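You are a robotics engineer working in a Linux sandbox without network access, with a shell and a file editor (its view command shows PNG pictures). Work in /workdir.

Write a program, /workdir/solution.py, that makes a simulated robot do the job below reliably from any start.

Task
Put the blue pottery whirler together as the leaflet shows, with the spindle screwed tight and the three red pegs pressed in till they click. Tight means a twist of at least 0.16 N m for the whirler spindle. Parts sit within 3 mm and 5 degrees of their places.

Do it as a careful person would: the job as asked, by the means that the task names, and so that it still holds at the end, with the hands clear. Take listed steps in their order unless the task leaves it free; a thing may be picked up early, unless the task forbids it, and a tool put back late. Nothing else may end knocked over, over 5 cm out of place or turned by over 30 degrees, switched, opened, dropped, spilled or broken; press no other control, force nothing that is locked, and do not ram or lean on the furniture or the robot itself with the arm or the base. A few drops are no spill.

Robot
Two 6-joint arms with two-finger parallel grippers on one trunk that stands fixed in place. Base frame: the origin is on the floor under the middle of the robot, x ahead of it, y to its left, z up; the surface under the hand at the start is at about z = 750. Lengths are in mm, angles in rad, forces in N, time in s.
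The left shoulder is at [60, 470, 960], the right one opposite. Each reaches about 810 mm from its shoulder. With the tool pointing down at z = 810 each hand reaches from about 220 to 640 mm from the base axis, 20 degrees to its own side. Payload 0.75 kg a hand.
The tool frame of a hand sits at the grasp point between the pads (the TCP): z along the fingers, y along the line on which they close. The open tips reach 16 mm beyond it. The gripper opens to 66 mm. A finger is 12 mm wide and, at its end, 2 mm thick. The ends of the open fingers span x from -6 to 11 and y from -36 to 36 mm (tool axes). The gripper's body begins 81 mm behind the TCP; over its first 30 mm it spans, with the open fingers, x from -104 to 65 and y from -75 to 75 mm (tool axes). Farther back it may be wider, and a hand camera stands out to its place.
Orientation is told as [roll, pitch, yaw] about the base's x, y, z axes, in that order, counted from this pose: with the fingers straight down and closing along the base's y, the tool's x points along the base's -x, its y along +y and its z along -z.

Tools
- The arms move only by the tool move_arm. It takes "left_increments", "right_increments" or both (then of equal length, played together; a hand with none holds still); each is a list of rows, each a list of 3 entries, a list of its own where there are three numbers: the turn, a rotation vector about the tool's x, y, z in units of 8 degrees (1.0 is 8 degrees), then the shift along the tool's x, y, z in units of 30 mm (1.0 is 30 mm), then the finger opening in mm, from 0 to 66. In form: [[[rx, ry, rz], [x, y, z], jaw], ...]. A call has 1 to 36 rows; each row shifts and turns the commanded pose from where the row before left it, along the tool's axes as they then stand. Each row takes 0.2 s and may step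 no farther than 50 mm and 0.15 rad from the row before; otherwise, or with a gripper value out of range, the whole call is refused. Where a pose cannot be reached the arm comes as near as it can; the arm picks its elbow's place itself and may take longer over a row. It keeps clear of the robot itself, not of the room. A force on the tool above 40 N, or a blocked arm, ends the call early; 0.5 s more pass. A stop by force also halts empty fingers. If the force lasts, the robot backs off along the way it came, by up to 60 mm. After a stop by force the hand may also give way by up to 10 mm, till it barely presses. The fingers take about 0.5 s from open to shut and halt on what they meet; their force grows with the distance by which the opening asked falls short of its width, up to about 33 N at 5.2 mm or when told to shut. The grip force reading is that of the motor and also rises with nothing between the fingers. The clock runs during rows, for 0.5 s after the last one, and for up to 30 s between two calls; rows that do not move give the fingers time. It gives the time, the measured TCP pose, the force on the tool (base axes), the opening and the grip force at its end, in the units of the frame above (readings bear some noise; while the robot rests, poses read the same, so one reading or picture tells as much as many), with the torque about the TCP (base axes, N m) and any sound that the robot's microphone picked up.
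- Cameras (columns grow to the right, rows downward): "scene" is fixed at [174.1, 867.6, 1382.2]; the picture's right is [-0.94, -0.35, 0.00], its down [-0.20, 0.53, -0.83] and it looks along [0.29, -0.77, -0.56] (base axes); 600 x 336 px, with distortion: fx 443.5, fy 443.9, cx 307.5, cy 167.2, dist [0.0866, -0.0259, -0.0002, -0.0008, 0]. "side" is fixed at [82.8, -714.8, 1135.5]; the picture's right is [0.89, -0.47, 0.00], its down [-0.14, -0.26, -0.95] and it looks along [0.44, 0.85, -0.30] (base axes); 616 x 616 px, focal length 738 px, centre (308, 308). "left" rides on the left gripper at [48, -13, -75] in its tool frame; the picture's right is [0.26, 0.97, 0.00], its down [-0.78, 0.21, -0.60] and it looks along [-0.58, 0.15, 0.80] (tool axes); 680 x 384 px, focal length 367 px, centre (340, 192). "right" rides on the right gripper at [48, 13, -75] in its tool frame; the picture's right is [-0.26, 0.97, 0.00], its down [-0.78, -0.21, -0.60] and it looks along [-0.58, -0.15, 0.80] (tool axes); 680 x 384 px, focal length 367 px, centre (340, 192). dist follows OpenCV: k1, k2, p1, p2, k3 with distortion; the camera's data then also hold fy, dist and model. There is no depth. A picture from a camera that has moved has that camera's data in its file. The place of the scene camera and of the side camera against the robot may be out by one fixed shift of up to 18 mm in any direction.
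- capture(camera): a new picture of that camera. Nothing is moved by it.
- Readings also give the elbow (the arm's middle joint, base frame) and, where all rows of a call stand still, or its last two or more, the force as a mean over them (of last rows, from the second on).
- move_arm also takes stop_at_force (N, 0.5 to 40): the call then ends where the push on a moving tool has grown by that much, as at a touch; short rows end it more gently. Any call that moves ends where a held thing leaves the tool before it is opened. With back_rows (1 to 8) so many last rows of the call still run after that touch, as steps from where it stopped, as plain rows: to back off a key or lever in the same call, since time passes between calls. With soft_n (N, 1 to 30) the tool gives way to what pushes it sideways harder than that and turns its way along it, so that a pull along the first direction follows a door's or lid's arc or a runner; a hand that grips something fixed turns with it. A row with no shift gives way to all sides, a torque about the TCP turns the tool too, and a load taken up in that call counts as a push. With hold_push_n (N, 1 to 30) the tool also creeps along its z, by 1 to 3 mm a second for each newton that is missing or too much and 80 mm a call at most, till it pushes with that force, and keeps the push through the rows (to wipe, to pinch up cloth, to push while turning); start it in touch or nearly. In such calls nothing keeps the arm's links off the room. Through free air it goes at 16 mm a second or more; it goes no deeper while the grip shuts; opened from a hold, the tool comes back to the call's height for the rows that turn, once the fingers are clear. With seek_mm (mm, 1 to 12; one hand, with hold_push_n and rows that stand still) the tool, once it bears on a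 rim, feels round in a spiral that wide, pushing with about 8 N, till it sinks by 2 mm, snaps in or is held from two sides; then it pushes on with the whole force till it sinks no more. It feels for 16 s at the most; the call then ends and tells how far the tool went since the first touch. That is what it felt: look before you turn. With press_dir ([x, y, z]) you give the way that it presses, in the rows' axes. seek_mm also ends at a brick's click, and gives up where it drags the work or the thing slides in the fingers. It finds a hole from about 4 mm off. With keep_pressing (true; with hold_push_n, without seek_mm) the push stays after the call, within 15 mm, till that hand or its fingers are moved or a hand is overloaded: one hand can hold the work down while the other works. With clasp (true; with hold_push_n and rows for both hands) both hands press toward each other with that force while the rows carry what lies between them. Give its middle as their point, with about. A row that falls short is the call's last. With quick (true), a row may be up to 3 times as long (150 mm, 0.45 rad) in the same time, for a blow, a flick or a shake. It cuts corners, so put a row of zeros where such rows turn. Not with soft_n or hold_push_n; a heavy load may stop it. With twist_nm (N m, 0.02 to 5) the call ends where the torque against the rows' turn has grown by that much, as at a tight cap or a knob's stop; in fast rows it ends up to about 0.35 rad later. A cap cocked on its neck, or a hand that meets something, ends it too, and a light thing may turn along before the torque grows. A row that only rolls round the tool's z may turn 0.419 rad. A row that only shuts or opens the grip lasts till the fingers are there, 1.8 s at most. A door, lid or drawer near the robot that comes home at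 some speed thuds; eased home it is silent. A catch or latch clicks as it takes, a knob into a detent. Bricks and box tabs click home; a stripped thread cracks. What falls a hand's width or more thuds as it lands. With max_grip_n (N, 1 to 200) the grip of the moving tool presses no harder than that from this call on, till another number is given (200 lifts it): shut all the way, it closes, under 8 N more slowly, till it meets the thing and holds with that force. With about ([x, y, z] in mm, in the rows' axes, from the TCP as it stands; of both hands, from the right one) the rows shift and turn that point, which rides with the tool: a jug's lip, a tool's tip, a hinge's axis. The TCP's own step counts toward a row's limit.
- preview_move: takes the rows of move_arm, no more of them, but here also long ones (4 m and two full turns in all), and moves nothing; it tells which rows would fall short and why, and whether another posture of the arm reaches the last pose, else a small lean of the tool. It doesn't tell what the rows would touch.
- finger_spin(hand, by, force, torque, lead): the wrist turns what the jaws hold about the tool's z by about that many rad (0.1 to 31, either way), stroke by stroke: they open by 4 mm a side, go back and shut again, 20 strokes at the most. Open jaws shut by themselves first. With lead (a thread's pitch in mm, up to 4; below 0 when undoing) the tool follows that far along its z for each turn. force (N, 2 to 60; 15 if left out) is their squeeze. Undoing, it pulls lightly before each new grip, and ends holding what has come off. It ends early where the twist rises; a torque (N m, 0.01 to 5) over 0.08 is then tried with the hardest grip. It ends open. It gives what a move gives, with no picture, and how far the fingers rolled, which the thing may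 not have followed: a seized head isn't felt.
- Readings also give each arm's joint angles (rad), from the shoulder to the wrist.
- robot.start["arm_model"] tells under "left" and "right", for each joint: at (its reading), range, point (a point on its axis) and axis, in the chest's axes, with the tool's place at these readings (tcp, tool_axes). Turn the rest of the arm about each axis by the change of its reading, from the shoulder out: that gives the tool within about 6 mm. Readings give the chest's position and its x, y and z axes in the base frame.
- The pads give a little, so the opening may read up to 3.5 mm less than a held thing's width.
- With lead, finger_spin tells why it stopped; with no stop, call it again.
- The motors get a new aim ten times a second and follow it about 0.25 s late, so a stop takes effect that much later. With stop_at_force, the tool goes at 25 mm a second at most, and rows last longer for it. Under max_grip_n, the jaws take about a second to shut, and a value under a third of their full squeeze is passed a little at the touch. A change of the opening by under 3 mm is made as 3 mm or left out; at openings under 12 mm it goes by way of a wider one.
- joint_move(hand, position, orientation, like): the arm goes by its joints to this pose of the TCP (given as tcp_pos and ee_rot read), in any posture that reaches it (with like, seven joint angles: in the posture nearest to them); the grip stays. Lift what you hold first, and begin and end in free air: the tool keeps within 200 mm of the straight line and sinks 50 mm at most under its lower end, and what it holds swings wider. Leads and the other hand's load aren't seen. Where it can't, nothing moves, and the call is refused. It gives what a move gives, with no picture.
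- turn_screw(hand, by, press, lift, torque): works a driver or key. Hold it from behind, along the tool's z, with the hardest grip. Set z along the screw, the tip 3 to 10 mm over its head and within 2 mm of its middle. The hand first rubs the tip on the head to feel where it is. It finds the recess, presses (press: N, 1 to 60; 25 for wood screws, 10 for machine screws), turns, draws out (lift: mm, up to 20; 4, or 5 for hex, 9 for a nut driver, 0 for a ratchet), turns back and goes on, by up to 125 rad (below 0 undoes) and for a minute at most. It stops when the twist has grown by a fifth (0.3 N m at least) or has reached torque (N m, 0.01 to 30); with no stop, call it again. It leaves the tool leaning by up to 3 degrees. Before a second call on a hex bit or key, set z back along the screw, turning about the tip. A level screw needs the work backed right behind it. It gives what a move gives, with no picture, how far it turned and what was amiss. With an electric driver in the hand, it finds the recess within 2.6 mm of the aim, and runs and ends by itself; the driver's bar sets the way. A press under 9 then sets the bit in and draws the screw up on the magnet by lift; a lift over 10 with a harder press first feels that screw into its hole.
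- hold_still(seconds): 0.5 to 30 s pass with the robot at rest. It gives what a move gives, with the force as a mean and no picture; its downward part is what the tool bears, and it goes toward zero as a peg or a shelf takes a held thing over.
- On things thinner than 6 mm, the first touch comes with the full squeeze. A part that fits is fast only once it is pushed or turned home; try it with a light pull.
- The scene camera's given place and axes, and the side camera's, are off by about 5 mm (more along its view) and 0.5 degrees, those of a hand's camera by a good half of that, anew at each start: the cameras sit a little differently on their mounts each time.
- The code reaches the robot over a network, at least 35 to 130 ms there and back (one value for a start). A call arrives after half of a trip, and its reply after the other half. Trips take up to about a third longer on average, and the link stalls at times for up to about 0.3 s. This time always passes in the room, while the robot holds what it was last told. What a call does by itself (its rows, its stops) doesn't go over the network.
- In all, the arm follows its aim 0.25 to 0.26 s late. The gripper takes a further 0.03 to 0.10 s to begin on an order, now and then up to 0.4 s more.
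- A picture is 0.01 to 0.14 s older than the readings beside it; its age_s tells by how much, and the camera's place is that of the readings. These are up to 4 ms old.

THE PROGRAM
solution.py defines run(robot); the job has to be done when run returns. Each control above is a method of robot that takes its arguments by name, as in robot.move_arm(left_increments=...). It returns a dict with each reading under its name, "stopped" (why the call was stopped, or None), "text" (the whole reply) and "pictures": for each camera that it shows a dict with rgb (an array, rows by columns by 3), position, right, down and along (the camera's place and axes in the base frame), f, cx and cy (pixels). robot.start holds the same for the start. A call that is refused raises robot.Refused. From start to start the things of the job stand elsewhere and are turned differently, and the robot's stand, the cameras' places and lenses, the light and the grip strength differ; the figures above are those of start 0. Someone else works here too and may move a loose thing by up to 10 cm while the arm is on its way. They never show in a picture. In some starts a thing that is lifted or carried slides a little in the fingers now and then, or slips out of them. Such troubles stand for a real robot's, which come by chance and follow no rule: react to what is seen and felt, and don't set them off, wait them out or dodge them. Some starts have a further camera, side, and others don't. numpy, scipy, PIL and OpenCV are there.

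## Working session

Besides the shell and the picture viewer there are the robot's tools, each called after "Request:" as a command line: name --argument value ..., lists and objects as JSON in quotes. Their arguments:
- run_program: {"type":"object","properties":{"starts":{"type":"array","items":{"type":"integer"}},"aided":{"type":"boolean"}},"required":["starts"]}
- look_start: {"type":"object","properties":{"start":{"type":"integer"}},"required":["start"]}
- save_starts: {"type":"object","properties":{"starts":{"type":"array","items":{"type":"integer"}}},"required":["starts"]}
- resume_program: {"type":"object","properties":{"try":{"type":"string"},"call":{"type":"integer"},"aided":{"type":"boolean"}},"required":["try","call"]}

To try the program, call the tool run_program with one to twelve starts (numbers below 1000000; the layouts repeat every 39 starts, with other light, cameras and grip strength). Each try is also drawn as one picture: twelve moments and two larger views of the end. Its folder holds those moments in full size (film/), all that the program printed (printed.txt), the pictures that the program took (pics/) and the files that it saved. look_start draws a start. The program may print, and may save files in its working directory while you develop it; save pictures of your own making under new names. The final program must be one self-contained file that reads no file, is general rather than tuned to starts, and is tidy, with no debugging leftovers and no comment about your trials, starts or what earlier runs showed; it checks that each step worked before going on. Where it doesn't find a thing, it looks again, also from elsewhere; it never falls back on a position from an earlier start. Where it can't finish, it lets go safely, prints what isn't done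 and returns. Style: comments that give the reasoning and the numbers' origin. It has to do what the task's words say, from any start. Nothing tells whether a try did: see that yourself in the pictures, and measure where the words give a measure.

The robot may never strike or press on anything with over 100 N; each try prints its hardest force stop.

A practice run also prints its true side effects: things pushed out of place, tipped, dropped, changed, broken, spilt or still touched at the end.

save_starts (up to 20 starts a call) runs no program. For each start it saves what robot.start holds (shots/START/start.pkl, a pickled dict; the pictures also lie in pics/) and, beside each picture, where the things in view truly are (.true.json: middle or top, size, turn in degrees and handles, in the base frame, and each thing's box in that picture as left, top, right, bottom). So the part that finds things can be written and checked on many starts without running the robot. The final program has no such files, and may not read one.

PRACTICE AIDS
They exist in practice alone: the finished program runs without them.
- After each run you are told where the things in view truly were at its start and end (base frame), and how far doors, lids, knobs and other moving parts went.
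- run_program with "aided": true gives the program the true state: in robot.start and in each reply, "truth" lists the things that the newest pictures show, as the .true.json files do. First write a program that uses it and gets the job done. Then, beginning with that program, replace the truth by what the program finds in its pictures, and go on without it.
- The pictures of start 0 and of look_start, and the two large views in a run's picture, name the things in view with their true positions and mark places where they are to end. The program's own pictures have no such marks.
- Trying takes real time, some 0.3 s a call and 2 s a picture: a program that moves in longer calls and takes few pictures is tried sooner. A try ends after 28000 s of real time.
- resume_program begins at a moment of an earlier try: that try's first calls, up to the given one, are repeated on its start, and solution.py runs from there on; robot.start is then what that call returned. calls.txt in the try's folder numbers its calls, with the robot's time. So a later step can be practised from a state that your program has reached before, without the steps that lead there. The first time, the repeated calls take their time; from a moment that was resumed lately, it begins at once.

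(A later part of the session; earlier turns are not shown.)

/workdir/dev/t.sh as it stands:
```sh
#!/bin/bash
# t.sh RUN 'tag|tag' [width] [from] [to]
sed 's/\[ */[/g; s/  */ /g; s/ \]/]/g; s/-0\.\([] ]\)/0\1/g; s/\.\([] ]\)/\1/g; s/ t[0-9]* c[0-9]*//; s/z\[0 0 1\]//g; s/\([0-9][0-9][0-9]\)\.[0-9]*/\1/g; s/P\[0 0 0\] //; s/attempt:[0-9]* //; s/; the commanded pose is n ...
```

Request:
run_program --starts '[71,48,40,47]'

```text
start 71: the program ran to its end; ended at 1194 s after 691 calls; force stops 0; side effects: none; picture: runs/022_start71/film.png
truly, at the start (base frame, mm): bearing washer middle [356.0, -221.0, 779.0], turned 89.0 degrees; ball ring middle [431.0, -223.0, 780.0], turned 89.0 degrees; bearing washer middle [506.0, -225.0, 779.0], turned 89.0 degrees; spoked whirler head middle [547.0, 211.0, 770.0], turned -36.0 degrees; whirler spindle middle [371.0, -48.0, 763.0], turned -52.0 degrees; centring peg middle [530.0, -294.0, 758.0], turned 101.0 degrees; centring peg middle [436.0, -297.0, 758.0], turned 152.0 degrees; centring peg middle [377.0, 64.0, 758.0], turned -167.0 degrees; cast whirler foot middle [510.0, 15.0, 771.0], turned -90.0 degrees; whirler parts board middle [446.0, -194.0, 765.0], turned -91.0 degrees
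truly, at the end (base frame, mm): bearing washer middle [411.0, 65.0, 811.0], turned -112.0 degrees; ball ring middle [411.0, 65.0, 819.0], turned -142.0 degrees; bearing washer middle [412.0, 65.0, 826.0], turned 156.0 degrees; spoked whirler head middle [411.0, 64.0, 850.0], turned -48.0 degrees; whirler spindle middle [411.0, 65.0, 821.0], turned 61.0 degrees; centring peg middle [453.0, 101.0, 880.0], turned 54.0 degrees; centring peg middle [423.0, 10.0, 880.0], turned -47.0 degrees; centring peg middle [359.0, 82.0, 880.0], turned -122.0 degrees; whirler parts board middle [445.0, -194.0, 765.0], turned -92.0 degrees
Done: spindle screwed tight
Done: first washer
Trouble: the ball ring does not go into its place
Done: ball ring
Trouble: the washer does not go into its place
Done: second washer
Trouble: stopped in row 11 (left hand): the held thing left the tool; the commanded pose is now the measured one
Trouble: stopped in row 6 (left hand): the held thing left the tool; the commanded pose is now the measured one
Done: head
Done: first peg
Done: second peg
Done: third peg

start 48: the program ran to its end; ended at 1106 s after 623 calls; force stops 0; side effects: none; picture: runs/022_start48/film.png
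truly, at the start (base frame, mm): bearing washer middle [310.0, -215.0, 779.0], turned 90.0 degrees; ball ring middle [385.0, -215.0, 780.0], turned 90.0 degrees; bearing washer middle [460.0, -215.0, 779.0], turned 90.0 degrees; spoked whirler head middle [461.0, 224.0, 770.0], turned 142.0 degrees; whirler spindle middle [360.0, -107.0, 763.0], turned -81.0 degrees; centring peg middle [452.0, -99.0, 758.0], turned 139.0 degrees; centring peg middle [585.0, -212.0, 758.0], turned 164.0 degrees; centring peg middle [464.0, -272.0, 758.0], turned -97.0 degrees; cast whirler foot middle [410.0, 15.0, 771.0], turned -90.0 degrees; whirler parts board middle [400.0, -185.0, 765.0], turned -90.0 degrees
truly, at the end (base frame, mm): bearing washer middle [367.0, 44.0, 811.0], turned -96.0 degrees; ball ring middle [367.0, 44.0, 819.0], turned -94.0 degrees; bearing washer middle [367.0, 44.0, 826.0], turned 124.0 degrees; spoked whirler head middle [366.0, 45.0, 850.0], turned 124.0 degrees; whirler spindle middle [366.0, 44.0, 821.0], turned -150.0 degrees; centring peg middle [452.0, -99.0, 758.0], turned 139.0 degrees; centring peg middle [260.0, 61.0, 758.0], turned 0.0 degrees; centring peg middle [339.0, 85.0, 780.0], turned -29.0 degrees; whirler parts board middle [402.0, -190.0, 765.0], turned -89.0 degrees
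Trouble: stopped in row 4 (right hand): the held thing left the tool; the commanded pose is now the measured one
Done: spindle screwed tight
Done: first washer
Done: ball ring
Done: second washer
Done: head
Trouble: stopped in row 8 (right hand): the held thing left the tool; the commanded pose is now the measured one
Trouble: the peg is not where it was
Trouble: the peg is not where it was
Trouble: the fingers missed the peg
Trouble: the fingers missed the peg
Trouble: the fingers missed the peg
Trouble: the fingers missed the peg
Trouble: the fingers missed the peg
Trouble: the fingers missed the peg
Giving up, since the trouble does not end. Not done: first peg, second peg, third peg.

start 40: the program ran to its end; ended at 794 s after 421 calls; force stops 0; side effects: none; picture: runs/022_start40/film.png
truly, at the start (base frame, mm): bearing washer middle [449.0, -305.0, 779.0], turned 96.0 degrees; ball ring middle [524.0, -297.0, 780.0], turned 96.0 degrees; bearing washer middle [598.0, -289.0, 779.0], turned 96.0 degrees; spoked whirler head middle [570.0, 175.0, 770.0], turned -178.0 degrees; whirler spindle middle [455.0, -194.0, 772.0], turned 0.0 degrees; centring peg middle [630.0, -47.0, 758.0], turned 118.0 degrees; centring peg middle [397.0, 42.0, 758.0], turned -169.0 degrees; centring peg middle [330.0, -200.0, 758.0], turned -89.0 degrees; cast whirler foot middle [510.0, -35.0, 771.0], turned -90.0 degrees; whirler parts board middle [535.0, -266.0, 765.0], turned -84.0 degrees
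truly, at the end (base frame, mm): bearing washer middle [413.0, 68.0, 811.0], turned -13.0 degrees; ball ring middle [413.0, 68.0, 819.0], turned 25.0 degrees; bearing washer middle [413.0, 68.0, 826.0], turned 133.0 degrees; spoked whirler head middle [570.0, 175.0, 770.0], turned -178.0 degrees; whirler spindle middle [413.0, 68.0, 821.0], turned 151.0 degrees; centring peg middle [630.0, -47.0, 758.0], turned 118.0 degrees; centring peg middle [358.0, -48.0, 758.0], turned 111.0 degrees; centring peg middle [330.0, -200.0, 758.0], turned -89.0 degrees; whirler parts board middle [531.0, -267.0, 765.0], turned -84.0 degrees
Trouble: the fingers missed the peg
Trouble: the peg is not where it was
Done: spindle screwed tight
Trouble: the washer does not go into its place
Done: first washer
Done: ball ring
Done: second washer
Trouble: no way to take the peg
Trouble: no way to take the peg
Trouble: no way to take the peg
Trouble: no way to take the peg
Trouble: no way to take the peg
Trouble: no way to take the peg
Trouble: no way to take the peg
Trouble: no way to take the peg
Trouble: no way to take the peg
Giving up, since the trouble does not end. Not done: head, first peg, second peg, third peg.

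start 47: the program ran to its end; ended at 1096 s after 626 calls; force stops 0; side effects: none; picture: runs/022_start47/film.png
truly, at the start (base frame, mm): bearing washer middle [410.0, -165.0, 779.0], turned 90.0 degrees; ball ring middle [485.0, -165.0, 780.0], turned 90.0 degrees; bearing washer middle [560.0, -165.0, 779.0], turned 90.0 degrees; spoked whirler head middle [600.0, 268.0, 770.0], turned 85.0 degrees; whirler spindle middle [383.0, 6.0, 763.0], turned 73.0 degrees; centring peg middle [614.0, -9.0, 758.0], turned 55.0 degrees; centring peg middle [335.0, -180.0, 758.0], turned 24.0 degrees; centring peg middle [464.0, 260.0, 758.0], turned 52.0 degrees; cast whirler foot middle [510.0, 65.0, 771.0], turned -90.0 degrees; whirler parts board middle [500.0, -135.0, 765.0], turned -90.0 degrees
truly, at the end (base frame, mm): bearing washer middle [469.0, 115.0, 811.0], turned -162.0 degrees; ball ring middle [468.0, 115.0, 819.0], turned -165.0 degrees; bearing washer middle [469.0, 116.0, 826.0], turned 173.0 degrees; spoked whirler head middle [468.0, 115.0, 850.0], turned 53.0 degrees; whirler spindle middle [468.0, 115.0, 821.0], turned 172.0 degrees; centring peg middle [424.0, 148.0, 880.0], turned -130.0 degrees; centring peg middle [461.0, 59.0, 880.0], turned -179.0 degrees; centring peg middle [508.0, 117.0, 871.0], turned 128.0 degrees
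Trouble: the spindle is not where it was
Done: spindle screwed tight
Done: first washer
Done: ball ring
Done: second washer
Done: head
Done: first peg
Done: second peg
Trouble: the peg is not where it was
Giving up, since the peg is nowhere to be seen. Not done: third peg.
```

```bash
cd /workdir; dev/t.sh 022_start48 'plan|before|at|gripped|lifted|trouble|search|drag' 170 | tail -52
```

```text
#378 lifted 12.60 [1 0.1 -4.9] [11.04 1.95 -10.54 5.46 7.68 -12.44]
#396 trouble stopped in row 8 (right hand): the held thing left the tool press_in:2051 insert:1751 lower:1582 dip:960 go:920
#406 search 0.94 [peg [267 56.64 756] z[-0.03 1 0.05] m0.89 v1.00 t0.98] 2 True False [peg [267 56.58 755] z[-0.03 1 0.07] m0.86 v1.00 t0.96]
#406 search 0.89 [peg [264 61.26 775] z[-0.03 0.99 0.1] m0.54 v1.00 t0.98] 2 False True [peg [265 61.46 775] z[0.02 0.99 0.1] m0.61 v1.00 t0.96]
#406 plan <peg [264 61.26 775] z[-0.03 0.99 0.1]> 3.54 left H(w16 jaw30 h11 tilt42 c0.1) None
#408 before <peg [264 61.26 775] z[-0.03 0.99 0.1]> [peg [265 65.2 775] z[-0.06 0.99 0.15] m0.45 v1.00 t0.96]
#408 trouble the peg is not where it was press_in:2050 fetch:1720 take:1526 grasp:1504
#415 search 0.75 [peg [267 58.06 757] z[0.04 1 0.08] m0.72 v1.00 t0.82] 2 False False [peg [268 57.56 757] z[-0.03 1 0.04] m0.74 v1.00 t0.96]
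#415 search 0.65 [peg [267 58.08 757] z[0.04 1 0.08] m0.72 v1.00 t0.82] 2 False False [peg [268 57.59 757] z[-0.02 1 0.04] m0.74 v1.00 t0.96]
#415 search 0.61 [peg [277 61.92 774] z[-0.19 0.98 -0.05] m0.33 v1.00 t0.67] 2 True True [peg [274 61.19 774] z[-0.12 0.96 -0.24] m0.57 v1.00 t0.96]
#415 search 0.58 [peg [277 63.64 775] z[0.11 0.99 0.01] m0.42 v1.00 t0.78] 2 True True [peg [276 64.19 775] z[0.19 0.98 0.03] m0.53 v1.00 t0.96]
#415 search 0.55 [peg [268 -35.55 757] z[0.98 -0.19 -0.08] m0.54 v1.00 t0.50] 2 False True [peg [268 -37.25 758] z[0.96 -0.28 0] m0.49 v1.00 t0.19]
#419 search 0.64 [peg [265 -38.7 756] z[0.86 -0.5 0.05] m0.71 v1.00 t0.58] 3 True True [peg [265 -38.97 756] z[0.89 -0.43 0.14] m0.68 v1.00 t0.96]
#419 plan <peg [265 -38.7 758] z[0.86 -0.5 0]> 4.32 right H(w16 jaw44 h5 tilt-46 c1.8) None
#422 before <peg [265 -38.7 758] z[0.86 -0.5 0]> [peg [265 -37.36 757] z[0.85 -0.53 0] m0.95 v1.00 t0.96]
#429 at [-0.86 0.04 -0.11] [2.2 1.9 -1.7]
#430 gripped 14.60 [-0.14 -0.08 -0.56] [3.1 4.1 0.8]
#431 lifted 14.60 [3 5.8 -5.7] [2.17 -2.76 1.11 0.19 -0.57 -0.79]
#470 search 0.85 [head [372 41.34 830]  m0.86 v0.94 t0.99] 2 True True [head [372 40.88 828]  m0.89 v1.00 t0.98]
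#473 trouble the peg is not where it was press_in:2062
#482 search 0.91 [peg [267 57.49 757] z[-0.02 1 0.02] m0.90 v1.00 t0.98] 2 True False [peg [267 57.37 757] z[-0.02 1 0.03] m0.91 v1.00 t0.96]
#482 search 0.78 [peg [266 68.03 775] z[-0.05 0.99 0.12] m0.54 v1.00 t0.98] 2 False True [peg [266 67.67 774] z[-0.02 0.99 0.13] m0.83 v1.00 t0.96]
#482 plan <peg [266 68.03 775] z[-0.05 0.99 0.12]> 2.93 left H(w16 jaw30 h11 tilt42 c0.1) None
#484 before <peg [266 68.03 775] z[-0.05 0.99 0.12]> [peg [267 65.31 774] z[-0.05 0.99 0.11] m0.57 v1.00 t0.96]
#499 at [-2.48 -5.62 -13.12] [-2 3.8 4.6]
#500 gripped 0.00 [-1.88 -5.65 -12.86] [-1.9 3.7 2.4]
#503 trouble the fingers missed the peg press_in:2050 fetch:1720 take:1526 grasp:1523
#505 plan <peg [267 65.31 774] z[-0.05 0.99 0.11]> 3.37 left H(w16 jaw30 h11 tilt42 c0.1) None
#507 before <peg [267 65.31 774] z[-0.05 0.99 0.11]> [peg [266 65.43 774] z[-0.03 0.99 0.1] m0.58 v1.00 t0.96]
#522 at [3.15 2.95 -27.73] [-0.1 -2.2 2.4]
#523 gripped 0.00 [2.48 2.17 -26.89] [-1.2 -0.5 3.2]
#526 trouble the fingers missed the peg press_in:2050 fetch:1720 take:1526 grasp:1523
#528 plan <peg [266 65.43 774] z[-0.03 0.99 0.1]> 3.35 left H(w16 jaw30 h11 tilt42 c0.1) None
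#530 before <peg [266 65.43 774] z[-0.03 0.99 0.1]> [peg [266 64.45 773] z[-0.04 1 0.09] m0.66 v1.00 t0.96]
#545 at [4.53 3.37 -40.53] [1 -1.4 3.3]
#546 gripped 0.00 [4.5 2.87 -39.97] [-0.5 -0.3 2]
#549 trouble the fingers missed the peg press_in:2050 fetch:1720 take:1526 grasp:1523
#551 plan <peg [266 64.45 773] z[-0.04 1 0.09]> 3.30 left H(w16 jaw30 h11 tilt42 c0.1) None
#553 before <peg [266 64.45 773] z[-0.04 1 0.09]> [peg [266 62.07 773] z[-0.05 0.96 0.27] m0.56 v1.00 t0.96]
#568 at [-2.12 -7.97 -31.52] [1.4 -1.5 2]
#569 gripped 0.00 [-2.23 -9.01 -30.54] [1.2 -2.1 1.2]
#572 trouble the fingers missed the peg press_in:2050 fetch:1720 take:1526 grasp:1523
#574 plan <peg [266 62.07 773] z[-0.05 0.96 0.27]> 4.09 left H(w16 jaw44 h5 tilt-46 c1.8) None
#576 before <peg [266 62.07 773] z[-0.05 0.96 0.27]> [peg [259 63.3 773] z[-0.14 0.96 0.23] m0.58 v1.00 t0.96]
#591 at [6.61 6.61 -35.43] [1.1 -0.6 2.2]
#592 gripped 0.00 [6.98 5.16 -33.98] [0.5 -1.4 1.7]
#595 trouble the fingers missed the peg press_in:2050 fetch:1720 take:1526 grasp:1523
#597 plan <peg [259 63.3 773] z[-0.14 0.96 0.23]> 3.18 left H(w16 jaw30 h11 tilt-42 c0.1) None
#599 before <peg [259 63.3 773] z[-0.14 0.96 0.23]> [peg [264 73.2 773] z[-0.06 0.99 0.14] m0.55 v1.00 t0.96]
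#614 at [-4.37 -3.85 -30.14] [0.4 -0.2 1.3]
#615 gripped 0.00 [-3 -4.4 -30.06] [-0.2 -0.5 1.5]
#618 trouble the fingers missed the peg press_in:2050 fetch:1720 take:1526 grasp:1523
```

```bash
cd /workdir; dev/t.sh 022_start47 '.' 170 560 | head -60
```

```text
#564 press 6 [-0.63 3.9 -6.93 0.81 0.65 0.4] [-5.5 4.8 1.1] 0.00 0
#565 press 9 [-2.61 4.04 -15.82 0.69 0.95 0.46] [7.2 -4 1.8] 0.00 0
#570 whirler <head [463 117 828] > [head [463 117 828]  m0.71 v0.95 t0.85]
#570 in boss [0.21 -0.06 8.27] [peg [515 139 886] z[0.01 0 1] m0.44 v1.00 t0.04]
#570 trouble the peg is not where it was press_in:2062
#574 whirler <head [463 117 828] > [head [463 117 828]  m0.70 v0.95 t0.85]
#574 in boss [-0.39 -0.39 7.61] [peg [514 139 886] z[-0.03 0.01 1] m0.40 v1.00 t0.04]
#578 search 0.47 [peg [549 33.68 757] z[-0.76 0.63 0.16] m0.41 v1.00 t0.42] 2 False True [peg [548 34.19 757] z[-0.78 0.61 0.1] m0.47 v1.00 t0.50]
#578 search 0.44 [peg [535 39.83 757] z[-0.2 0.98 0.1] m0.39 v1.00 t0.74] 2 False True [peg [535 39.12 757] z[-0.23 0.97 0.1] m0.32 v1.00 t0.81]
#626 end
```

```bash
cd /workdir; dev/t.sh 022_start47 '.' 150 525 566 | grep -v TEXT; echo; dev/t.sh 022_start48 '.' 150 370 400;  dev/t.sh 022_start48 '.' 150 432 473
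```

```text
#532 hover 3 [0.02 -0.13 0.65 -0.34 0.35 0.16]
#533 dip [0.03 -0.16 11.84] [-0.4 -0.1 1.7] 14.20 left
#534 dip [0.26 -0.38 11.05] [1.7 -2 2.4] 14.20 left
#535 dip [0.17 -0.28 10.85] [-1.2 1.9 1.9] 14.20 left
#536 dip [0.16 -0.27 10.56] [-1.1 0 1.9] 14.20 left
#537 dip [0.16 -0.27 9.76] [-0.2 0.3 2.2] 14.20 left
#538 dip [0.2 -0.29 9.57] [0.1 1.9 1.4] 14.20 left
#539 dip [0.16 -0.17 9.47] [0.4 0.3 3] 14.20 left
#540 dip [-0.07 0.18 5.43] [-3.5 6.1 1.6] 14.20 left
#540 inserted 10.80 5.37
#541 lower [-1.15 -2.45 3.26] [-3.4 1.3 -1.1] 14.20 left
#542 press 6 [-1.02 -1.77 1.3 -0.47 0.41 0.13] [-4 5.9 4.1] 14.20 0
#543 press 9 [-0.74 -0.38 -1.62 -0.16 0.11 -0.18] [5.5 -9.4 8.1] 14.20 0
#544 press 12 [-0.62 -0.81 -2.53 -0.23 0.05 0.48] [-6.3 8.2 10.6] 14.20 0
#545 press 15 [-0.85 -0.49 -2.43 -0.4 0.06 0.11] [2.9 -4.5 10.5] 14.20 0
#546 press 18 [-0.19 -1.09 -3.04 -0.16 0.27 0.08] [-6.4 7 17.5] 14.20 0
#547 press 21 [-0.03 -1.06 -3.45 -0.44 0.32 -0.21] [4.3 -7.4 18.7] 14.20 0
#548 press 24 [-0.24 -0.58 -3.84 -0.5 0.19 0.05] [-1.3 6.6 23.4] 14.20 0
#549 press 27 [-0.23 -0.58 -4.23 -0.6 0.11 0.09] [8.1 -9.5 28.4] 14.20 0
#550 press 30 [-0.24 -0.58 -4.44 -0.32 0.42 -0.08] [-4.4 8.8 28.6] 14.20 0
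#552 released [-0.52 0.78 -0.48]
#556 whirler <head [464 116 828] > [head [463 117 828] z[-0.01 0 1] m0.72 v0.91 t0.83]
#556 in boss [0.37 0.1 3.26] [peg [515 139 882] z[-0.02 -0.01 1] m0.75 v1.00 t0.96]
#564 press 6 [-0.63 3.9 -6.93 0.81 0.65 0.4] [-5.5 4.8 1.1] 0.00 0
#565 press 9 [-2.61 4.04 -15.82 0.69 0.95 0.46] [7.2 -4 1.8] 0.00 0

#372 near [0.27 -0.48 -0.89]
#376 at [-2.32 -7.16 -9.52] [4.3 7.3 15.4]
#377 gripped 12.60 [0.28 -6.04 -9.42] [0.9 5.3 15.7]
#378 lifted 12.60 [1 0.1 -4.9] [11.04 1.95 -10.54 5.46 7.68 -12.44]
#380 whirler <head [381 44.93 829] > [head [383 45.47 829]  m0.81 v0.98 t0.98]
#380 load <peg [7.26 0 26.83] z[-0.82 0 -0.57]> P[8.62 0.31 25.84]z[-0.88 -0.01 -0.48] [peg [375 -92.74 968] z[-0.01 0.43 0.9] m0.95 v0.84 t0.96]
#384 hover 10 [-1.57 -0.24 -0.13 -0.47 -0.32 -0.04]
#385 load <peg [8.62 0.31 25.84] z[-0.88 -0.01 -0.48]> P[8.44 0.22 26.04]z[-0.86 -0.01 -0.5] [peg [343 10.71 900] z[0.03 -0.03 1] m0.94 v0.85 t0.96]
#385 group [-0.55 -0.61 -0.34 0.01 -0.09 -0.07] 0.84 0.29
#395 hover 3 [-0.27 0.49 -0.33 -0.63 -0.04 0.28]
#396 TEXT ['stopped in row 8 (right hand): the held thing left the tool'] []
#396 trouble stopped in row 8 (right hand): the held thing left the tool press_in:2051 insert:1751 lower:1582 dip:960 go:920
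#434 whirler <head [383 46.09 829] > [head [383 45.99 829] z[-0.01 0 1] m0.77 v0.59 t0.75]
#434 load <peg [-0.59 0 16.66] z[0.72 0 -0.69]> P[-3.83 -0.03 21.48]z[0.71 -0.01 -0.7] [peg [364 44.71 901] z[-0.05 0.49 0.87] m0.89 v0.50 t0.96]
#437 hover 10 [-0.45 1.02 0.17 0.25 -0.36 -0.04]
#438 load <peg [-3.83 -0.03 21.48] z[0.71 -0.01 -0.7]> P[0.22 -0.26 25.87]z[0.44 0 -0.9] [peg [380 104 899] z[-0.23 -0.2 0.95] m0.92 v0.70 t0.96]
#438 group [-0.45 -0.61 -0.03 -0.01 -0.09 -0.13] 0.71 0.41
#448 hover 3 [0.74 -0.13 1 0.1 -0.29 -0.08]
#449 dip [-0.95 0.03 5.34] [2.1 3.8 4.5] 14.50 right
#449 inserted 10.80 5.46
#450 lower [0.02 1 4.27] [5.3 11.2 4.3] 14.50 right
#451 press 6 [-1.07 0.06 3.71 0.46 -0.05 -0.04] [2.5 6 5.7] 14.50 0
#452 press 9 [-1.14 -2.04 -5.16 -0.77 0.46 0.19] [-4.1 -6.8 8.1] 14.50 0
#453 press 12 [0.23 -1.42 -5.52 -0.46 -0.03 0.04] [0.7 3.4 17] 14.50 0
#454 press 15 [0.81 -1.43 -5.81 0.08 0.08 -0.35] [-2.3 -5 20.4] 14.50 0
#455 press 18 [0.8 -1.42 -5.81 0.05 -0.03 -0.34] [-0.3 -1.1 22.2] 14.50 0
#456 press 21 [0.8 -1.22 -5.91 0.04 -0.04 -0.29] [0.1 -1.5 24.6] 14.50 0
#457 press 24 [0.7 -1.12 -6.01 -0.04 -0.11 -0.05] [-4.2 -11.1 26.8] 14.50 0
#458 press 27 [0.11 -1.32 -6.72 -0.11 0.13 -0.12] [-5.1 -11.2 26.7] 14.60 0
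#459 press 30 [-5.59 -3.92 -24.73 -1.95 0.85 0.34] [1.6 4 25.3] 14.50 0
#461 released [-0.09 -0.11 0.19]
#465 whirler <head [383 45.99 829] > [head [380 43.15 828] z[-0.02 -0.01 1] m0.28 v0.94 t0.95]
#470 search 0.85 [head [372 41.34 830]  m0.86 v0.94 t0.99] 2 True True [head [372 40.88 828]  m0.89 v1.00 t0.98]
#473 whirler <head [372 41.34 830] > [head [373 41.45 828]  m0.89 v0.97 t0.87]
#473 in boss [-0.31 0.03 9.36] [peg [370 97.38 888] z[0 0.03 1] m0.46 v1.00 t0.04]
#473 trouble the peg is not where it was press_in:2062
```

```bash
cd /workdir; cat dev/sheet.py | head -20; ls runs/022_start47/looks | grep png | sort -n | tail -32 | tr '\n' ' '; ls runs/022_start48/looks | grep png | sort -n | tail -42 | tr '\n' ' '
```

```text
import sys, cv2, numpy as np, os
# usage: sheet.py out cols scale [rot] files...
out,cols,scale=sys.argv[1],int(sys.argv[2]),float(sys.argv[3])
fs=sys.argv[4:]
rot=False
if fs[0]=='rot': rot=True; fs=fs[1:]
ims=[]
for f in fs:
    crop=None
    if '@' in f:
        f,c=f.split('@'); crop=[int(x) for x in c.split(',')]
    im=cv2.imread(f)
    if crop: im=im[crop[1]:crop[3],crop[0]:crop[2]]
    if rot: im=im[::-1,::-1]
    im=cv2.resize(im,None,fx=scale,fy=scale,interpolation=cv2.INTER_CUBIC if scale>1 else cv2.INTER_AREA)
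    cv2.putText(im,os.path.basename(f)[:-4],(4,14),0,0.5,(255,0,255),1)
    ims.append(im)
H=max(i.shape[0] for i in ims);W=max(i.shape[1] for i in ims)
ims=[cv2.copyMakeBorder(i,0,H-i.shape[0],0,W-i.shape[1],cv2.BORDER_CONSTANT) for i in ims]
while len(ims)%cols: ims.append(ims[0]*0)
432.png 465.png 467.png 478.png 482.png 505.png 508.png 518.png 522.png 556.png 570.png 574.png 576.png 578.png 580.png 583.png 585.png 587.png 590.png 593.png 596.png 598.png 600.png 602.png 604.png 606.png 608.png 611.png 614.png 617.png 619.png 622.png 219.png 231.png 233.png 241.png 245.png 266.png 268.png 276.png 280.png 294.png 296.png 315.png 334.png 339.png 364.png 367.png 380.png 385.png 402.png 404.png 406.png 408.png 413.png 415.png 417.png 419.png 422.png 434.png 438.png 465.png 468.png 470.png 473.png 478.png 480.png 482.png 484.png 507.png 530.png 553.png 576.png 599.png 
```

```bash
cd /workdir; A=runs/022_start47/looks; B=runs/022_start48/looks; python3 dev/sheet.py /tmp/a.png 3 0.75 $A/518.png $A/522.png $A/556.png $A/570.png $B/380.png $B/385.png $B/434.png $B/438.png $B/473.png; dev/t.sh 022_start47 '.' 170 500 532 | grep -v TEXT; dev/t.sh 022_start48 '.' 170 362 372 | grep -v TEXT
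```

```text
#501 released [0.12 -0.6 -0.28]
#505 whirler <head [463 117 829] > [head [464 116 829] z[-0.01 -0.01 1] m0.74 v0.98 t0.84]
#505 in boss [0.67 -0.13 -0.01] [peg [421 150 879] z[0.04 -0.01 1] m0.79 v1.00 t0.96]
#505 step <<run_path>.Job object at 0x7f0f2b0c6510>
#505 plan <peg [359 274 758] z[0.87 0.5 0]> 2.15 left H(w16 jaw30 h5 tilt-46 c0.0) None
#508 before <peg [359 274 758] z[0.87 0.5 0]> [peg [356 276 755] z[0.86 0.5 0] m0.84 v1.00 t0.96]
#513 near [0.35 0.56 0.17]
#514 at [1.05 0.34 0.21] [2.7 -0.4 3.7]
#515 gripped 14.20 [1.6 0.68 0.71] [3.6 0.3 3.3]
#516 lifted 14.20 [6.6 -2.5 -5.6] [0.23 -11.53 25.35 15.79 -15.17 -0.79]
#518 whirler <head [464 116 829] > [head [464 116 828] z[-0.01 0 1] m0.72 v0.59 t0.97]
#518 load <peg [-0.26 0 14.56] z[0.72 0 -0.69]> P[-1.18 0.25 15.91]z[0.73 0 -0.68] [peg [382 128 950] z[0.2 0.18 0.96] m0.82 v0.50 t0.96]
#521 hover 10 [0.67 -1.46 -0.44 -0.27 0.15 -0.28]
#522 load <peg [-1.18 0.25 15.91] z[0.73 0 -0.68]> P[-4.09 0.72 17.51]z[0.85 0 -0.53] [peg [516 136 897] z[0.14 0.12 0.98] m0.67 v0.65 t0.96]
#522 group [-0.55 -0.29 -0.4 0.12 0.06 0.22] 0.72 0.13
#532 hover 3 [0.02 -0.13 0.65 -0.34 0.35 0.16]
#364 on shaft 80.00 [head [382 45.69 829]  m0.83 v0.68 t0.98]
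#364 step <<run_path>.Job object at 0x7ffa9b99e510>
#364 plan <peg [468 -275 758] z[0.12 0.99 0.09]> 2.21 right H(w16 jaw30 h5 tilt55 c0.0) None
#367 before <peg [468 -275 758] z[0.12 0.99 0.09]> [peg [468 -276 756] z[0.12 0.99 0.07] m0.88 v1.00 t0.96]
#372 near [0.27 -0.48 -0.89]
```

View /tmp/a.png

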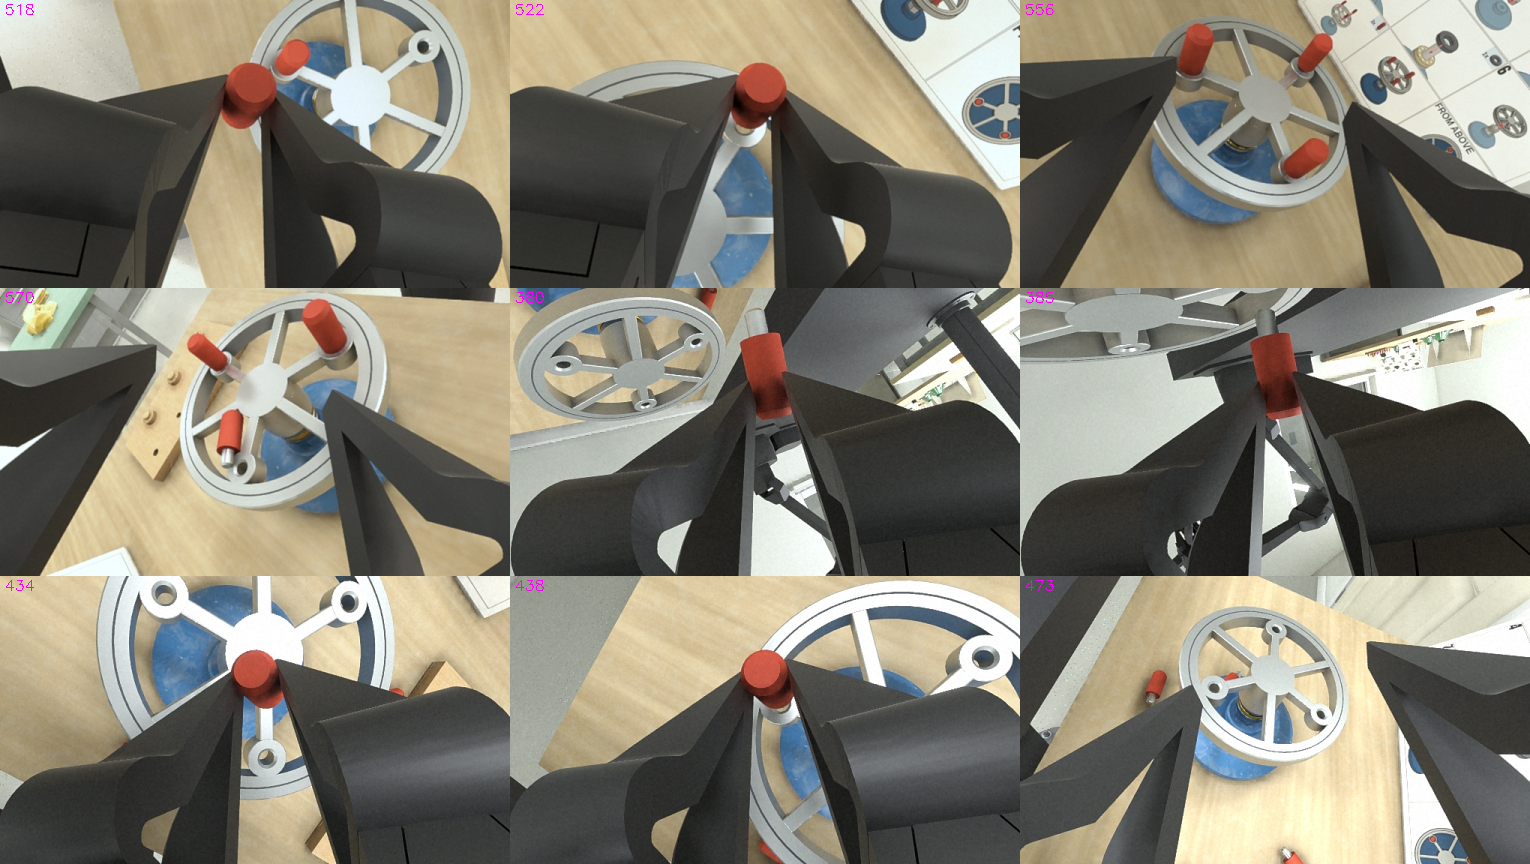

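```bash
cd /workdir; dev/t.sh 022_start48 'board|things' 900 | cut -c1-700; echo; dev/t.sh 022_start40 'plan|before|near|at|gripped|lifted|trouble|search|released|lower' 170 55 125;  echo; dev/t.sh 022_start47 'plan|before|at|gripped|trouble|search|spindle|inserted|load|dip|group' 170 60 175 | head -30
```

```text
#47 board 0.73 [board [406 -188 750]  m0.80 v0.86 t1.00]
#47 things <foot [417 11.44 750] > <leaflet [627 57.18 754] z[0.51 -0.04 0.86]> <head [466 221 750] > <peg [468 -275 758] z[0.12 0.99 0.09]> <peg [459 -104 758] z[0.75 -0.66 0]> <peg [592 -217 758] z[0.95 -0.3 0]> <washer [316 -217 776] > <washer [466 -218 776] > <ball ring [390 -218 776] > <spindle [368 -110 763] z[-0.98 -0.16 -0.14]> <board [406 -188 750] >

#55 gripped 0.00 [-1.45 2.22 -0.62] [-2.5 2.6 0.1]
#56 released [0.05 1.4 0.04]
#58 trouble the fingers missed the peg mount_spindle:1995 make_ready:1904 clear_way:1866 relay:1857 take:1526 grasp:1523
#60 plan <peg [404 43.78 757] z[0.98 0.2 0.03]> 4.77 left H(w16 jaw30 h5 tilt-90 c0.0) P[344 204 758]z[0.87 0.5 0]
#62 before <peg [404 43.78 757] z[0.98 0.2 0.03]> [peg [399 34.85 757] z[0.91 0.41 0.03] m0.03 v1.00 t0.04]
#62 trouble the peg is not where it was mount_spindle:1995 make_ready:1904 clear_way:1866 relay:1857 take:1526 grasp:1504
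#70 search 0.81 [peg [365 -44.83 758] z[0.93 0.36 -0.04] m0.80 v1.00 t0.98] 2 True True [peg [365 -45.21 758] z[0.94 0.34 -0.05] m0.87 v1.00 t0.96]
#72 before <foot [517 -32.67 750] > [foot [517 -32.58 750]  m0.99 v0.81 t0.94]
#77 near [-0.58 -0.03 -0.84]
#79 at [-0.9 0.47 -0.61] [-0.9 0.7 1.2]
#80 gripped 46.20 [-0.16 0.3 -0.2] [3.3 -2.4 1.5]
#88 released [-0.12 0.48 -0.4]
#92 plan <spindle [461 -191 772] z[-0.14 -0.97 0.21]> 1.78 right H(w16 jaw32 h4 tilt42 c0.0) None
#95 before <spindle [461 -191 772] z[-0.14 -0.97 0.21]> [spindle [461 -190 769] z[-0.11 -0.98 0.19] m0.69 v1.00 t0.97]
#97 near [0.69 -0.34 -0.43]
#98 at [0.37 -0.21 -0.92] [-6.4 -2.5 1.9]
#99 gripped 15.00 [-0.92 -0.17 -0.19] [-5.6 -3.3 2.8]
#100 lifted 15.00 [0.3 -0.5 -7.1] [1.08 7.22 -0.36 -7.98 -0.89 6.56]
#116 released [-0.54 -0.22 -4.92]

#63 plan <spindle [378 7.73 763] z[0.95 -0.27 -0.14]> 4.30 right H(w16 jaw39 h4 tilt-60 c0.9) None
#66 before <spindle [378 7.73 763] z[0.95 -0.27 -0.14]> [spindle [378 8.25 761] z[0.95 -0.26 -0.16] m0.80 v1.00 t0.65]
#77 at [0.04 -0.61 2.37] [-6.1 -5.6 -0.6]
#78 gripped 14.80 [-0.08 -1.78 0.67] [2.5 1.8 -0.4]
#82 load <spindle [-0.61 0 12.36] z[0.87 0 -0.5]> P[-2.56 -0.2 11.51]z[0.88 0.01 -0.48] [spindle [548 -9.18 827] z[0.08 0.21 0.97] m0.71 v0.49 t0.36]
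#88 load <spindle [-2.56 -0.2 11.51] z[0.88 0.01 -0.48]> P[-3.11 -0.79 15.66]z[0.81 0.02 -0.58] [spindle [466 119 834] z[-0.1 -0.08 0.99] m0.56 v0.49 t0.97]
#88 group [0.55 -0.1 0.33 0 -0.03 0] 0.82 0.17
#99 dip [-1.19 0.88 1.03] [-0.2 0.4 1.4] 14.80 right
#100 dip [-1.52 1.22 0.21] [1.3 3.7 1.9] 14.80 right
#101 dip [-1.5 1.34 0.25] [0.8 0 3.1] 14.80 right
#102 dip [-1.5 1.44 0.25] [0 -0.3 4.5] 14.80 right
#103 dip [-1.51 1.44 0.24] [-1.5 -3.4 4.2] 14.80 right
#103 inserted 2.00 1.76
#109 spindle [spindle [467 117 817] z[0 -0.01 1] m0.17 v1.00 t0.62]
#109 trouble the spindle is not where it was mount_spindle:1997 screw_in:1937 see_spindle:1924
#116 search 0.80 [spindle [374 73.87 761] z[-0.47 -0.86 -0.2] m0.62 v1.00 t0.74] 2 True True [spindle [374 74.57 761] z[-0.48 -0.85 -0.19] m0.54 v1.00 t0.92]
#116 plan <spindle [374 73.87 763] z[-0.48 -0.87 -0.14]> 2.70 left H(w16 jaw32 h4 tilt66 c0.0) None
#119 before <spindle [374 73.87 763] z[-0.48 -0.87 -0.14]> [spindle [375 74.7 760] z[-0.47 -0.87 -0.15] m0.86 v0.79 t0.97]
#126 at [-0.16 -0.8 -0.52] [2.9 -6.5 -0.3]
#127 gripped 15.10 [-0.17 -0.87 -0.08] [2.9 -6.6 2]
#130 load <spindle [5.5 0 12.74] z[-0.91 0 -0.41]> P[5.35 0.09 11.62]z[-0.91 0 -0.41] [spindle [430 204 855] z[0.44 -0.4 0.8] m0.78 v0.66 t0.94]
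#134 load <spindle [5.35 0.09 11.62] z[-0.91 0 -0.41]> P[5.38 0.04 11.5]z[-0.91 0 -0.42] [spindle [469 114 838] z[-0.01 -0.01 1] m0.83 v0.66 t0.83]
#134 group [0 0 0 0 0 0] 0.00 0.00
#145 dip [-0.29 -1.05 2.37] [-6 2.6 0.8] 15.30 left
#146 dip [-0.49 -0.86 1.09] [-8.6 5.3 4.3] 15.10 left
#147 dip [-0.4 -0.87 1.11] [-8.9 4.7 5.8] 15.10 left
#148 dip [-0.4 -0.9 1.14] [-3.1 4.5 6.3] 15.10 left
#149 dip [-0.44 -0.96 0.96] [-9.3 6 7.1] 15.10 left
#149 inserted 2.00 1.04
#154 spindle [spindle [465 115 827] z[-0.01 -0.03 1] m0.76 v1.00 t0.27]
```

```bash
cd /workdir; dev/t.sh 022_start71 'plan|at |gripped|trouble|load|group|inserted|left|on shaft' 190 230 560 | sed 's/\[\(washer\|ball ring\|head\) \[[-0-9. ]*\] z\[[-0-9. ]*\]/[/' | head -70
```

```text
#233 inserted 49.00 4.64
#237 left 1.98
#241 on shaft 58.00 [ m0.65 v1.00 t0.80]
#241 plan <ball ring [428 -223 776] > 0.48 right H(w38 jaw52 h4 tilt24 c0.0) None
#251 at [0.57 0.12 0.65] [-2.6 -1.8 -1.8]
#252 gripped 36.40 [0.2 -0.2 0.15] [-3.5 -2.6 0.1]
#255 load <ball ring [4.07 0 15.06] z[-0.41 0 -0.91]> P[2.47 0 16.66]z[-0.39 0 -0.92] [ m0.96 v0.88 t0.97]
#258 load <ball ring [2.47 0 16.66] z[-0.39 0 -0.92]> P[2.9 0.1 15.92]z[-0.4 0 -0.92] [ m0.95 v0.88 t0.97]
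#258 group [-0.81 -0.65 -0.42 0.12 0.11 0] 0.64 0.38
#271 inserted 42.00 -0.48
#274 load <ball ring [2.9 0.1 15.92] z[-0.4 0 -0.92]> P[3.36 0.07 16.7]z[-0.47 -0.01 -0.88] [ m0.89 v0.86 t0.97]
#277 load <ball ring [3.36 0.07 16.7] z[-0.47 -0.01 -0.88]> P[3.87 0.08 17.56]z[-0.52 -0.01 -0.86] [ m0.88 v0.87 t0.97]
#277 group [-0.27 -0.12 -0.19 0.11 0.07 0] 0.62 0.25
#285 inserted 42.00 2.04
#288 load <ball ring [3.87 0.08 17.56] z[-0.52 -0.01 -0.86]> P[3.94 0.04 17.48]z[-0.52 -0.01 -0.86] [ m0.90 v0.87 t0.97]
#291 load <ball ring [3.94 0.04 17.48] z[-0.52 -0.01 -0.86]> P[3.87 0.05 17.65]z[-0.52 -0.01 -0.86] [ball ring [409 68.57 866]  m0.92 v0.87 t0.97]
#291 group [0.23 -1.24 -0.4 0.13 0.08 0] 0.60 0.21
#297 inserted 42.00 1.34
#298 trouble the ball ring does not go into its place slip_on:1816 insert:1756
#307 plan <ball ring [515 -55.55 752] > 1.08 right H(w38 jaw52 h4 tilt24 c0.0) None
#313 at [0.39 0.1 -1.16] [-9.4 -8.1 5.2]
#314 gripped 36.70 [-1.87 0.77 -1.12] [-9.4 -6.9 3]
#317 load <ball ring [5.55 0 15.79] z[-0.41 0 -0.91]> P[4.32 0.06 18.3]z[-0.39 0 -0.92] [ m0.93 v0.86 t0.97]
#320 load <ball ring [4.32 0.06 18.3] z[-0.39 0 -0.92]> P[4.38 0.08 18.22]z[-0.39 0 -0.92] [ m0.96 v0.86 t0.97]
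#320 group [0.18 -0.7 -0.12 0.14 0.1 0] 0.65 0.35
#325 inserted 42.00 8.94
#328 left -0.25
#332 on shaft 65.00 [ m0.47 v1.00 t0.98]
#335 on shaft 65.00 [ m0.67 v1.00 t0.98]
#335 plan <washer [503 -223 776] > 0.55 right H(w38 jaw52 h4 tilt24 c0.0) None
#342 at [-0.17 0.06 0.41] [-5 -4.8 3.1]
#343 gripped 37.00 [-0.32 0.01 0.49] [-4.6 -3.5 1.6]
#346 load <washer [4.12 0 14.62] z[-0.41 0 -0.91]> P[4.22 0.1 15.01]z[-0.4 -0.02 -0.92] [ m0.95 v0.83 t0.97]
#350 load <washer [4.22 0.1 15.01] z[-0.4 -0.02 -0.92]> P[4.28 0.16 14.85]z[-0.4 -0.03 -0.92] [ m0.95 v0.83 t0.97]
#350 group [0.09 -0.49 -0.17 0.16 -0.02 0] 0.63 0.35
#366 inserted 34.00 1.51
#369 load <washer [4.28 0.16 14.85] z[-0.4 -0.03 -0.92]> P[4.4 0.15 14.68]z[-0.42 -0.03 -0.91] [ m0.88 v0.84 t0.97]
#372 load <washer [4.4 0.15 14.68] z[-0.42 -0.03 -0.91]> P[4.39 0.18 14.72]z[-0.42 -0.03 -0.91] [ m0.95 v0.84 t0.97]
#372 group [0.4 -0.72 0.03 0.18 -0.08 0] 0.63 0.30
#386 inserted 34.00 2.33
#389 load <washer [4.39 0.18 14.72] z[-0.42 -0.03 -0.91]> P[5.2 0.11 14.19]z[-0.57 -0.02 -0.82] [ m0.86 v0.79 t0.97]
#393 load <washer [5.2 0.11 14.19] z[-0.57 -0.02 -0.82]> P[5.31 0.1 14.09]z[-0.57 -0.02 -0.82] [ m0.88 v0.78 t0.97]
#393 group [0.09 -0.5 -0.24 0.01 -0.12 0] 0.32 0.18
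#401 inserted 34.00 0.86
#402 trouble the washer does not go into its place slip_on:1816 insert:1756
#412 plan <washer [405 -94.72 752] > 1.14 right H(w38 jaw52 h4 tilt24 c0.0) None
#417 at [-0.18 -0.05 -0.67] [0.7 2.2 3.6]
#418 gripped 36.10 [-0.84 0.3 -0.62] [-3.2 -2.7 5.4]
#421 load <washer [4.93 0 15.47] z[-0.41 0 -0.91]> P[3.73 0.02 18.29]z[-0.4 0 -0.92] [ m0.91 v0.84 t0.97]
#424 load <washer [3.73 0.02 18.29] z[-0.4 0 -0.92]> P[3.75 0.04 18.26]z[-0.4 0 -0.92] [ m0.94 v0.84 t0.97]
#424 group [-0.8 -0.56 -0.29 0.27 -0.08 0] 0.66 0.39
#436 inserted 34.00 0.73
#439 load <washer [3.75 0.04 18.26] z[-0.4 0 -0.92]> P[4.26 0.01 17.73]z[-0.46 0.01 -0.89] [ m0.86 v0.84 t0.97]
#442 load <washer [4.26 0.01 17.73] z[-0.46 0.01 -0.89]> P[4.06 -0.03 18]z[-0.45 0.01 -0.89] [ m0.91 v0.84 t0.97]
#442 group [-0.4 -0.27 -0.36 0.14 0 0] 0.62 0.28
#445 inserted 34.00 5.83
#448 left 0.74
#452 on shaft 73.00 [ m0.60 v1.00 t0.79]
#452 plan <peg [529 -292 758] z[0.99 0.16 0]> 4.76 right H(w16 jaw30 h5 tilt90 c0.0) P[321 -65.56 758]z[0.87 -0.5 0]
#460 at [-0.1 0.29 0.05] [6 1.5 -0.1]
#461 gripped 14.30 [0.33 0.63 1.13] [7.5 3 0.8]
#469 plan <peg [323 -65.21 758] z[0.87 -0.5 0]> 2.20 right H(w16 jaw30 h5 tilt-46 c0.0) None
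#469 plan <peg [434 -296 757] z[0.87 -0.44 -0.2]> 2.98 right H(w16 jaw30 h5 tilt60 c0.0) None
#469 plan <peg [364 158 758] z[-0.87 -0.5 0]> 4.35 left H(w16 jaw44 h5 tilt-46 c1.8) None
#469 plan <head [470 236 750] > 0.03 left H(w42 jaw54 h40 tilt-4 c0.0) None
#479 at [-0.09 -1.17 -0.19] [-5.3 3.3 -1.4]
#480 gripped 41.40 [0.01 -0.27 -0.3] [-4.5 2.7 -0.5]
#484 trouble stopped in row 11 (left hand): the held thing left the tool slip_on:1816 insert:1733 look_at_whirler:1677 find_whirler:1712 look_for:1297 explore:1206 go_to_best:1038 travel:101
#493 plan <head [543 187 750] > 0.03 left H(w42 jaw54 h40 tilt-4 c0.0) None
#504 at [-0.15 -0.58 -0.45] [-2.7 1.7 1.7]
```

```bash
cd /workdir; cat dev/ld.py; sed -n 30,60p dev/tv.py; dev/t.sh 022_start71 'hover|dip' 110 256 298; dev/t.sh 022_start71 'hover|dip' 110 350 402
```

```text
exec(open('/workdir/dev/tv.py').read())
import os
run=sys.argv[1];ns=[int(x) for x in sys.argv[2].split(',')];ims=[]
for n in ns:
    v=look(run,n);e=Hands.__new__(Hands)
    try: Hands.see_load(v.arm,v)
    except Trouble: pass
    p=v.tool@v.arm.load.pose
    a=draw(v,[(v.arm.load.shape,p,'')],2);b=cv2.resize(v.rgb[...,::-1],None,fx=2,fy=2,interpolation=cv2.INTER_CUBIC)
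    c=(v.project(spot(p))*2).astype(int);x0=int(np.clip(c[0]-200,0,960));y0=int(np.clip(c[1]-170,0,768-340))
    ims.append(np.vstack([b[y0:y0+340,x0:x0+400],a[y0:y0+340,x0:x0+400]]))
sheet(ims,len(ims),scale=.8)
    d=pickle.load(open(f'/workdir/runs/{run}/views.pkl','rb'));A={}
    for n,err,w in zip(('left','right'),d['err'],d['wood']): A[n]=Fake(n);A[n].error=err;A[n].wood=w
    V=[]
    for n,q,width,png in d['views']:
        a=A[n];a.width=width;c=a.told(q)@a.mount
        V.append(View(dict(right=c[:3,0],down=c[:3,1],along=c[:3,2],position=c[:3,3],rgb=cv2.imdecode(png,1),f=367.4,cx=340,cy=192),a))
    for a in A.values(): a.wood=np.median(np.hstack([v.wood() for v in V if v.arm is a]),1)
    return A,V,d['foot']
def truth(run):
    i=int(run.split('start')[1])%39;T={}
    for f in glob.glob(f'/workdir/shots/{i}/pics/*.true.json'):
        for x in json.load(open(f))['things']: T[(x['name'],tuple(x['centre']))]=x
    return list(T.values())
RUNS=['008_start0','009_start7','009_start13','009_start24','009_start27']
SHAPES={s.name:s for s in (FOOT,SPINDLE,PEG,WASHER,BALL_RING,HEAD,BOARD,LEAFLET,RIM,SHEET)}
def look(run,n):
    d=pickle.load(open(f'/workdir/runs/{run}/looks/{n}.pkl','rb'));a=Fake(d['arm']);a.error=d['err'];a.wood=d['wood'];a.width=d['width']
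    a.load=d['load'] and Thing(SHAPES[d['load'][0]],d['load'][1]);a.hold=type('H',(),dict(pad=d['pad']))
    c=a.told(d['q'])@a.mount
    v=View(dict(right=c[:3,0],down=c[:3,1],along=c[:3,2],position=c[:3,3],rgb=cv2.imread(f'/workdir/runs/{run}/looks/{n}.png')[...,::-1].copy(),f=d['focal'],cx=d['centre'][0]+.5,cy=d['centre'][1]+.5),a)
    v.things=[Thing(SHAPES[n],p) for n,p in d['things']];return v
def state(path):
    class U(pickle.Unpickler):
        def persistent_load(s,p): return SHAPES[p[1]] if p[0]=='shape' else None if p[0]=='robot' else globals()[p[1]]
    return U(open(path,'rb')).load()
TRACE=lambda *a:0
#257 hover 10 [0.59 0.68 0.6 0.18 -0.25 -0.11]
#266 hover 3 [-0.05 -0.3 0.11 0.13 -0.23 -0.06]
#267 dip [0.76 1.81 44.89] [-3.3 -6 1.6] 36.00 right
#268 dip [0.84 1.43 42.48] [-9.5 -14.4 1.5] 36.00 right
#269 dip [0.84 1.53 42.48] [-9.3 -13.6 2.9] 36.00 right
#270 dip [0.94 1.63 42.58] [-8.9 -15.1 1.8] 36.00 right
#271 dip [0.94 1.63 42.48] [-6.1 -10.8 3.8] 36.00 right
#276 hover 10 [-0.37 -0.47 -1.13 -0.27 -0.06 0.24]
#280 hover 3 [0.24 0.23 -0.28 -0.27 -0.03 -0.18]
#281 dip [-0.57 0.08 42.67] [-2.1 -1.1 2.3] 35.80 right
#282 dip [-0.88 0.17 40.17] [-4.1 -5.3 2.8] 35.80 right
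#283 dip [-0.88 0.27 40.07] [-2.4 -4 3.8] 35.80 right
#284 dip [-0.8 0.37 40.06] [-3.3 -3.9 7.2] 35.80 right
#285 dip [-0.7 0.37 39.96] [-4.3 -5.8 7.5] 35.80 right
#290 hover 10 [-1.13 -1.28 -0.37 -0.15 -0.01 0]
#292 hover 3 [-0.05 -0.49 0.23 0 -0.04 0.12]
#293 dip [0.09 0.85 41.85] [-0.7 -0.2 2] 35.80 right
#294 dip [0.37 1.29 40.85] [0.8 1.8 3.9] 35.80 right
#295 dip [0.37 1.29 40.75] [-1.3 -3 4.4] 35.80 right
#296 dip [0.37 1.33 40.66] [-2.6 -3.5 6.9] 35.80 right
#297 dip [0.47 1.33 40.66] [-1.6 -3.4 8.5] 35.80 right
#360 hover 3 [-0.19 -1.14 -0.24 -0.38 0.1 -0.01]
#361 dip [0.24 1.2 35.9] [3.1 4.9 1.4] 37.00 right
#362 dip [0.02 0.99 33.8] [3.3 5 2.2] 37.00 right
#363 dip [-0.29 0.79 32.9] [3.3 4.8 4.6] 37.00 right
#364 dip [-0.19 0.82 32.7] [5.1 5.9 4.5] 37.00 right
#365 dip [-0.4 0.49 32.5] [-4.3 -6.1 1.7] 37.00 right
#366 dip [-0.2 0.47 32.49] [-0.9 -0.8 4.6] 37.00 right
#371 hover 10 [-0.59 0.74 -0.96 0.17 0.05 0.03]
#376 hover 3 [0.02 0.02 0.07 0.08 0.07 0.08]
#377 dip [0.11 1.05 34.97] [-4.8 -7 0.4] 37.00 right
#378 dip [-0.2 1.13 33.67] [-4 -4.9 1] 37.00 right
#379 dip [-0.1 1.13 33.37] [-4.1 -6 2.6] 37.00 right
#380 dip [0.4 1.49 32.58] [1.8 3.3 6] 37.00 right
#381 dip [0.4 1.49 32.58] [-4.6 -6.3 3.6] 37.00 right
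#382 dip [0.4 1.49 32.58] [-2.6 -4.5 6.8] 37.00 right
#383 dip [0.7 2.15 31.79] [-0.5 -0.9 6.6] 37.00 right
#384 dip [0.57 2.03 31.76] [-4.1 -4.4 3.4] 37.00 right
#385 dip [0.67 2.16 31.67] [-2.2 -4.2 5.1] 37.00 right
#386 dip [0.77 2.26 31.67] [-3.1 -3.9 7] 37.00 right
#392 hover 10 [0.06 -0.62 -0.42 -0.05 -0.22 -0.02]
#397 hover 3 [0.01 -0.28 0.38 -0.28 0.11 -0.14]
#398 dip [1.02 0.87 33.93] [0.1 0.2 3.6] 37.00 right
#399 dip [1.02 1 33.84] [-3.9 -6.5 5] 37.00 right
#400 dip [1.12 1.11 33.74] [-1.9 -1 5.5] 37.00 right
#401 dip [0.73 1.25 33.14] [-7.6 -10.8 5.7] 37.00 right
```

```bash
cd /workdir; python3 dev/ld.py 022_start47 82,88,518,522; cp /tmp/a.png /tmp/b.png; python3 dev/ld.py 022_start71 255,258,350,393; python3 -c "
import cv2,numpy as np
cv2.imwrite('/tmp/a.png',np.vstack([cv2.imread('/tmp/b.png'),cv2.imread('/tmp/a.png')]))"
```

```text
(no output)
```

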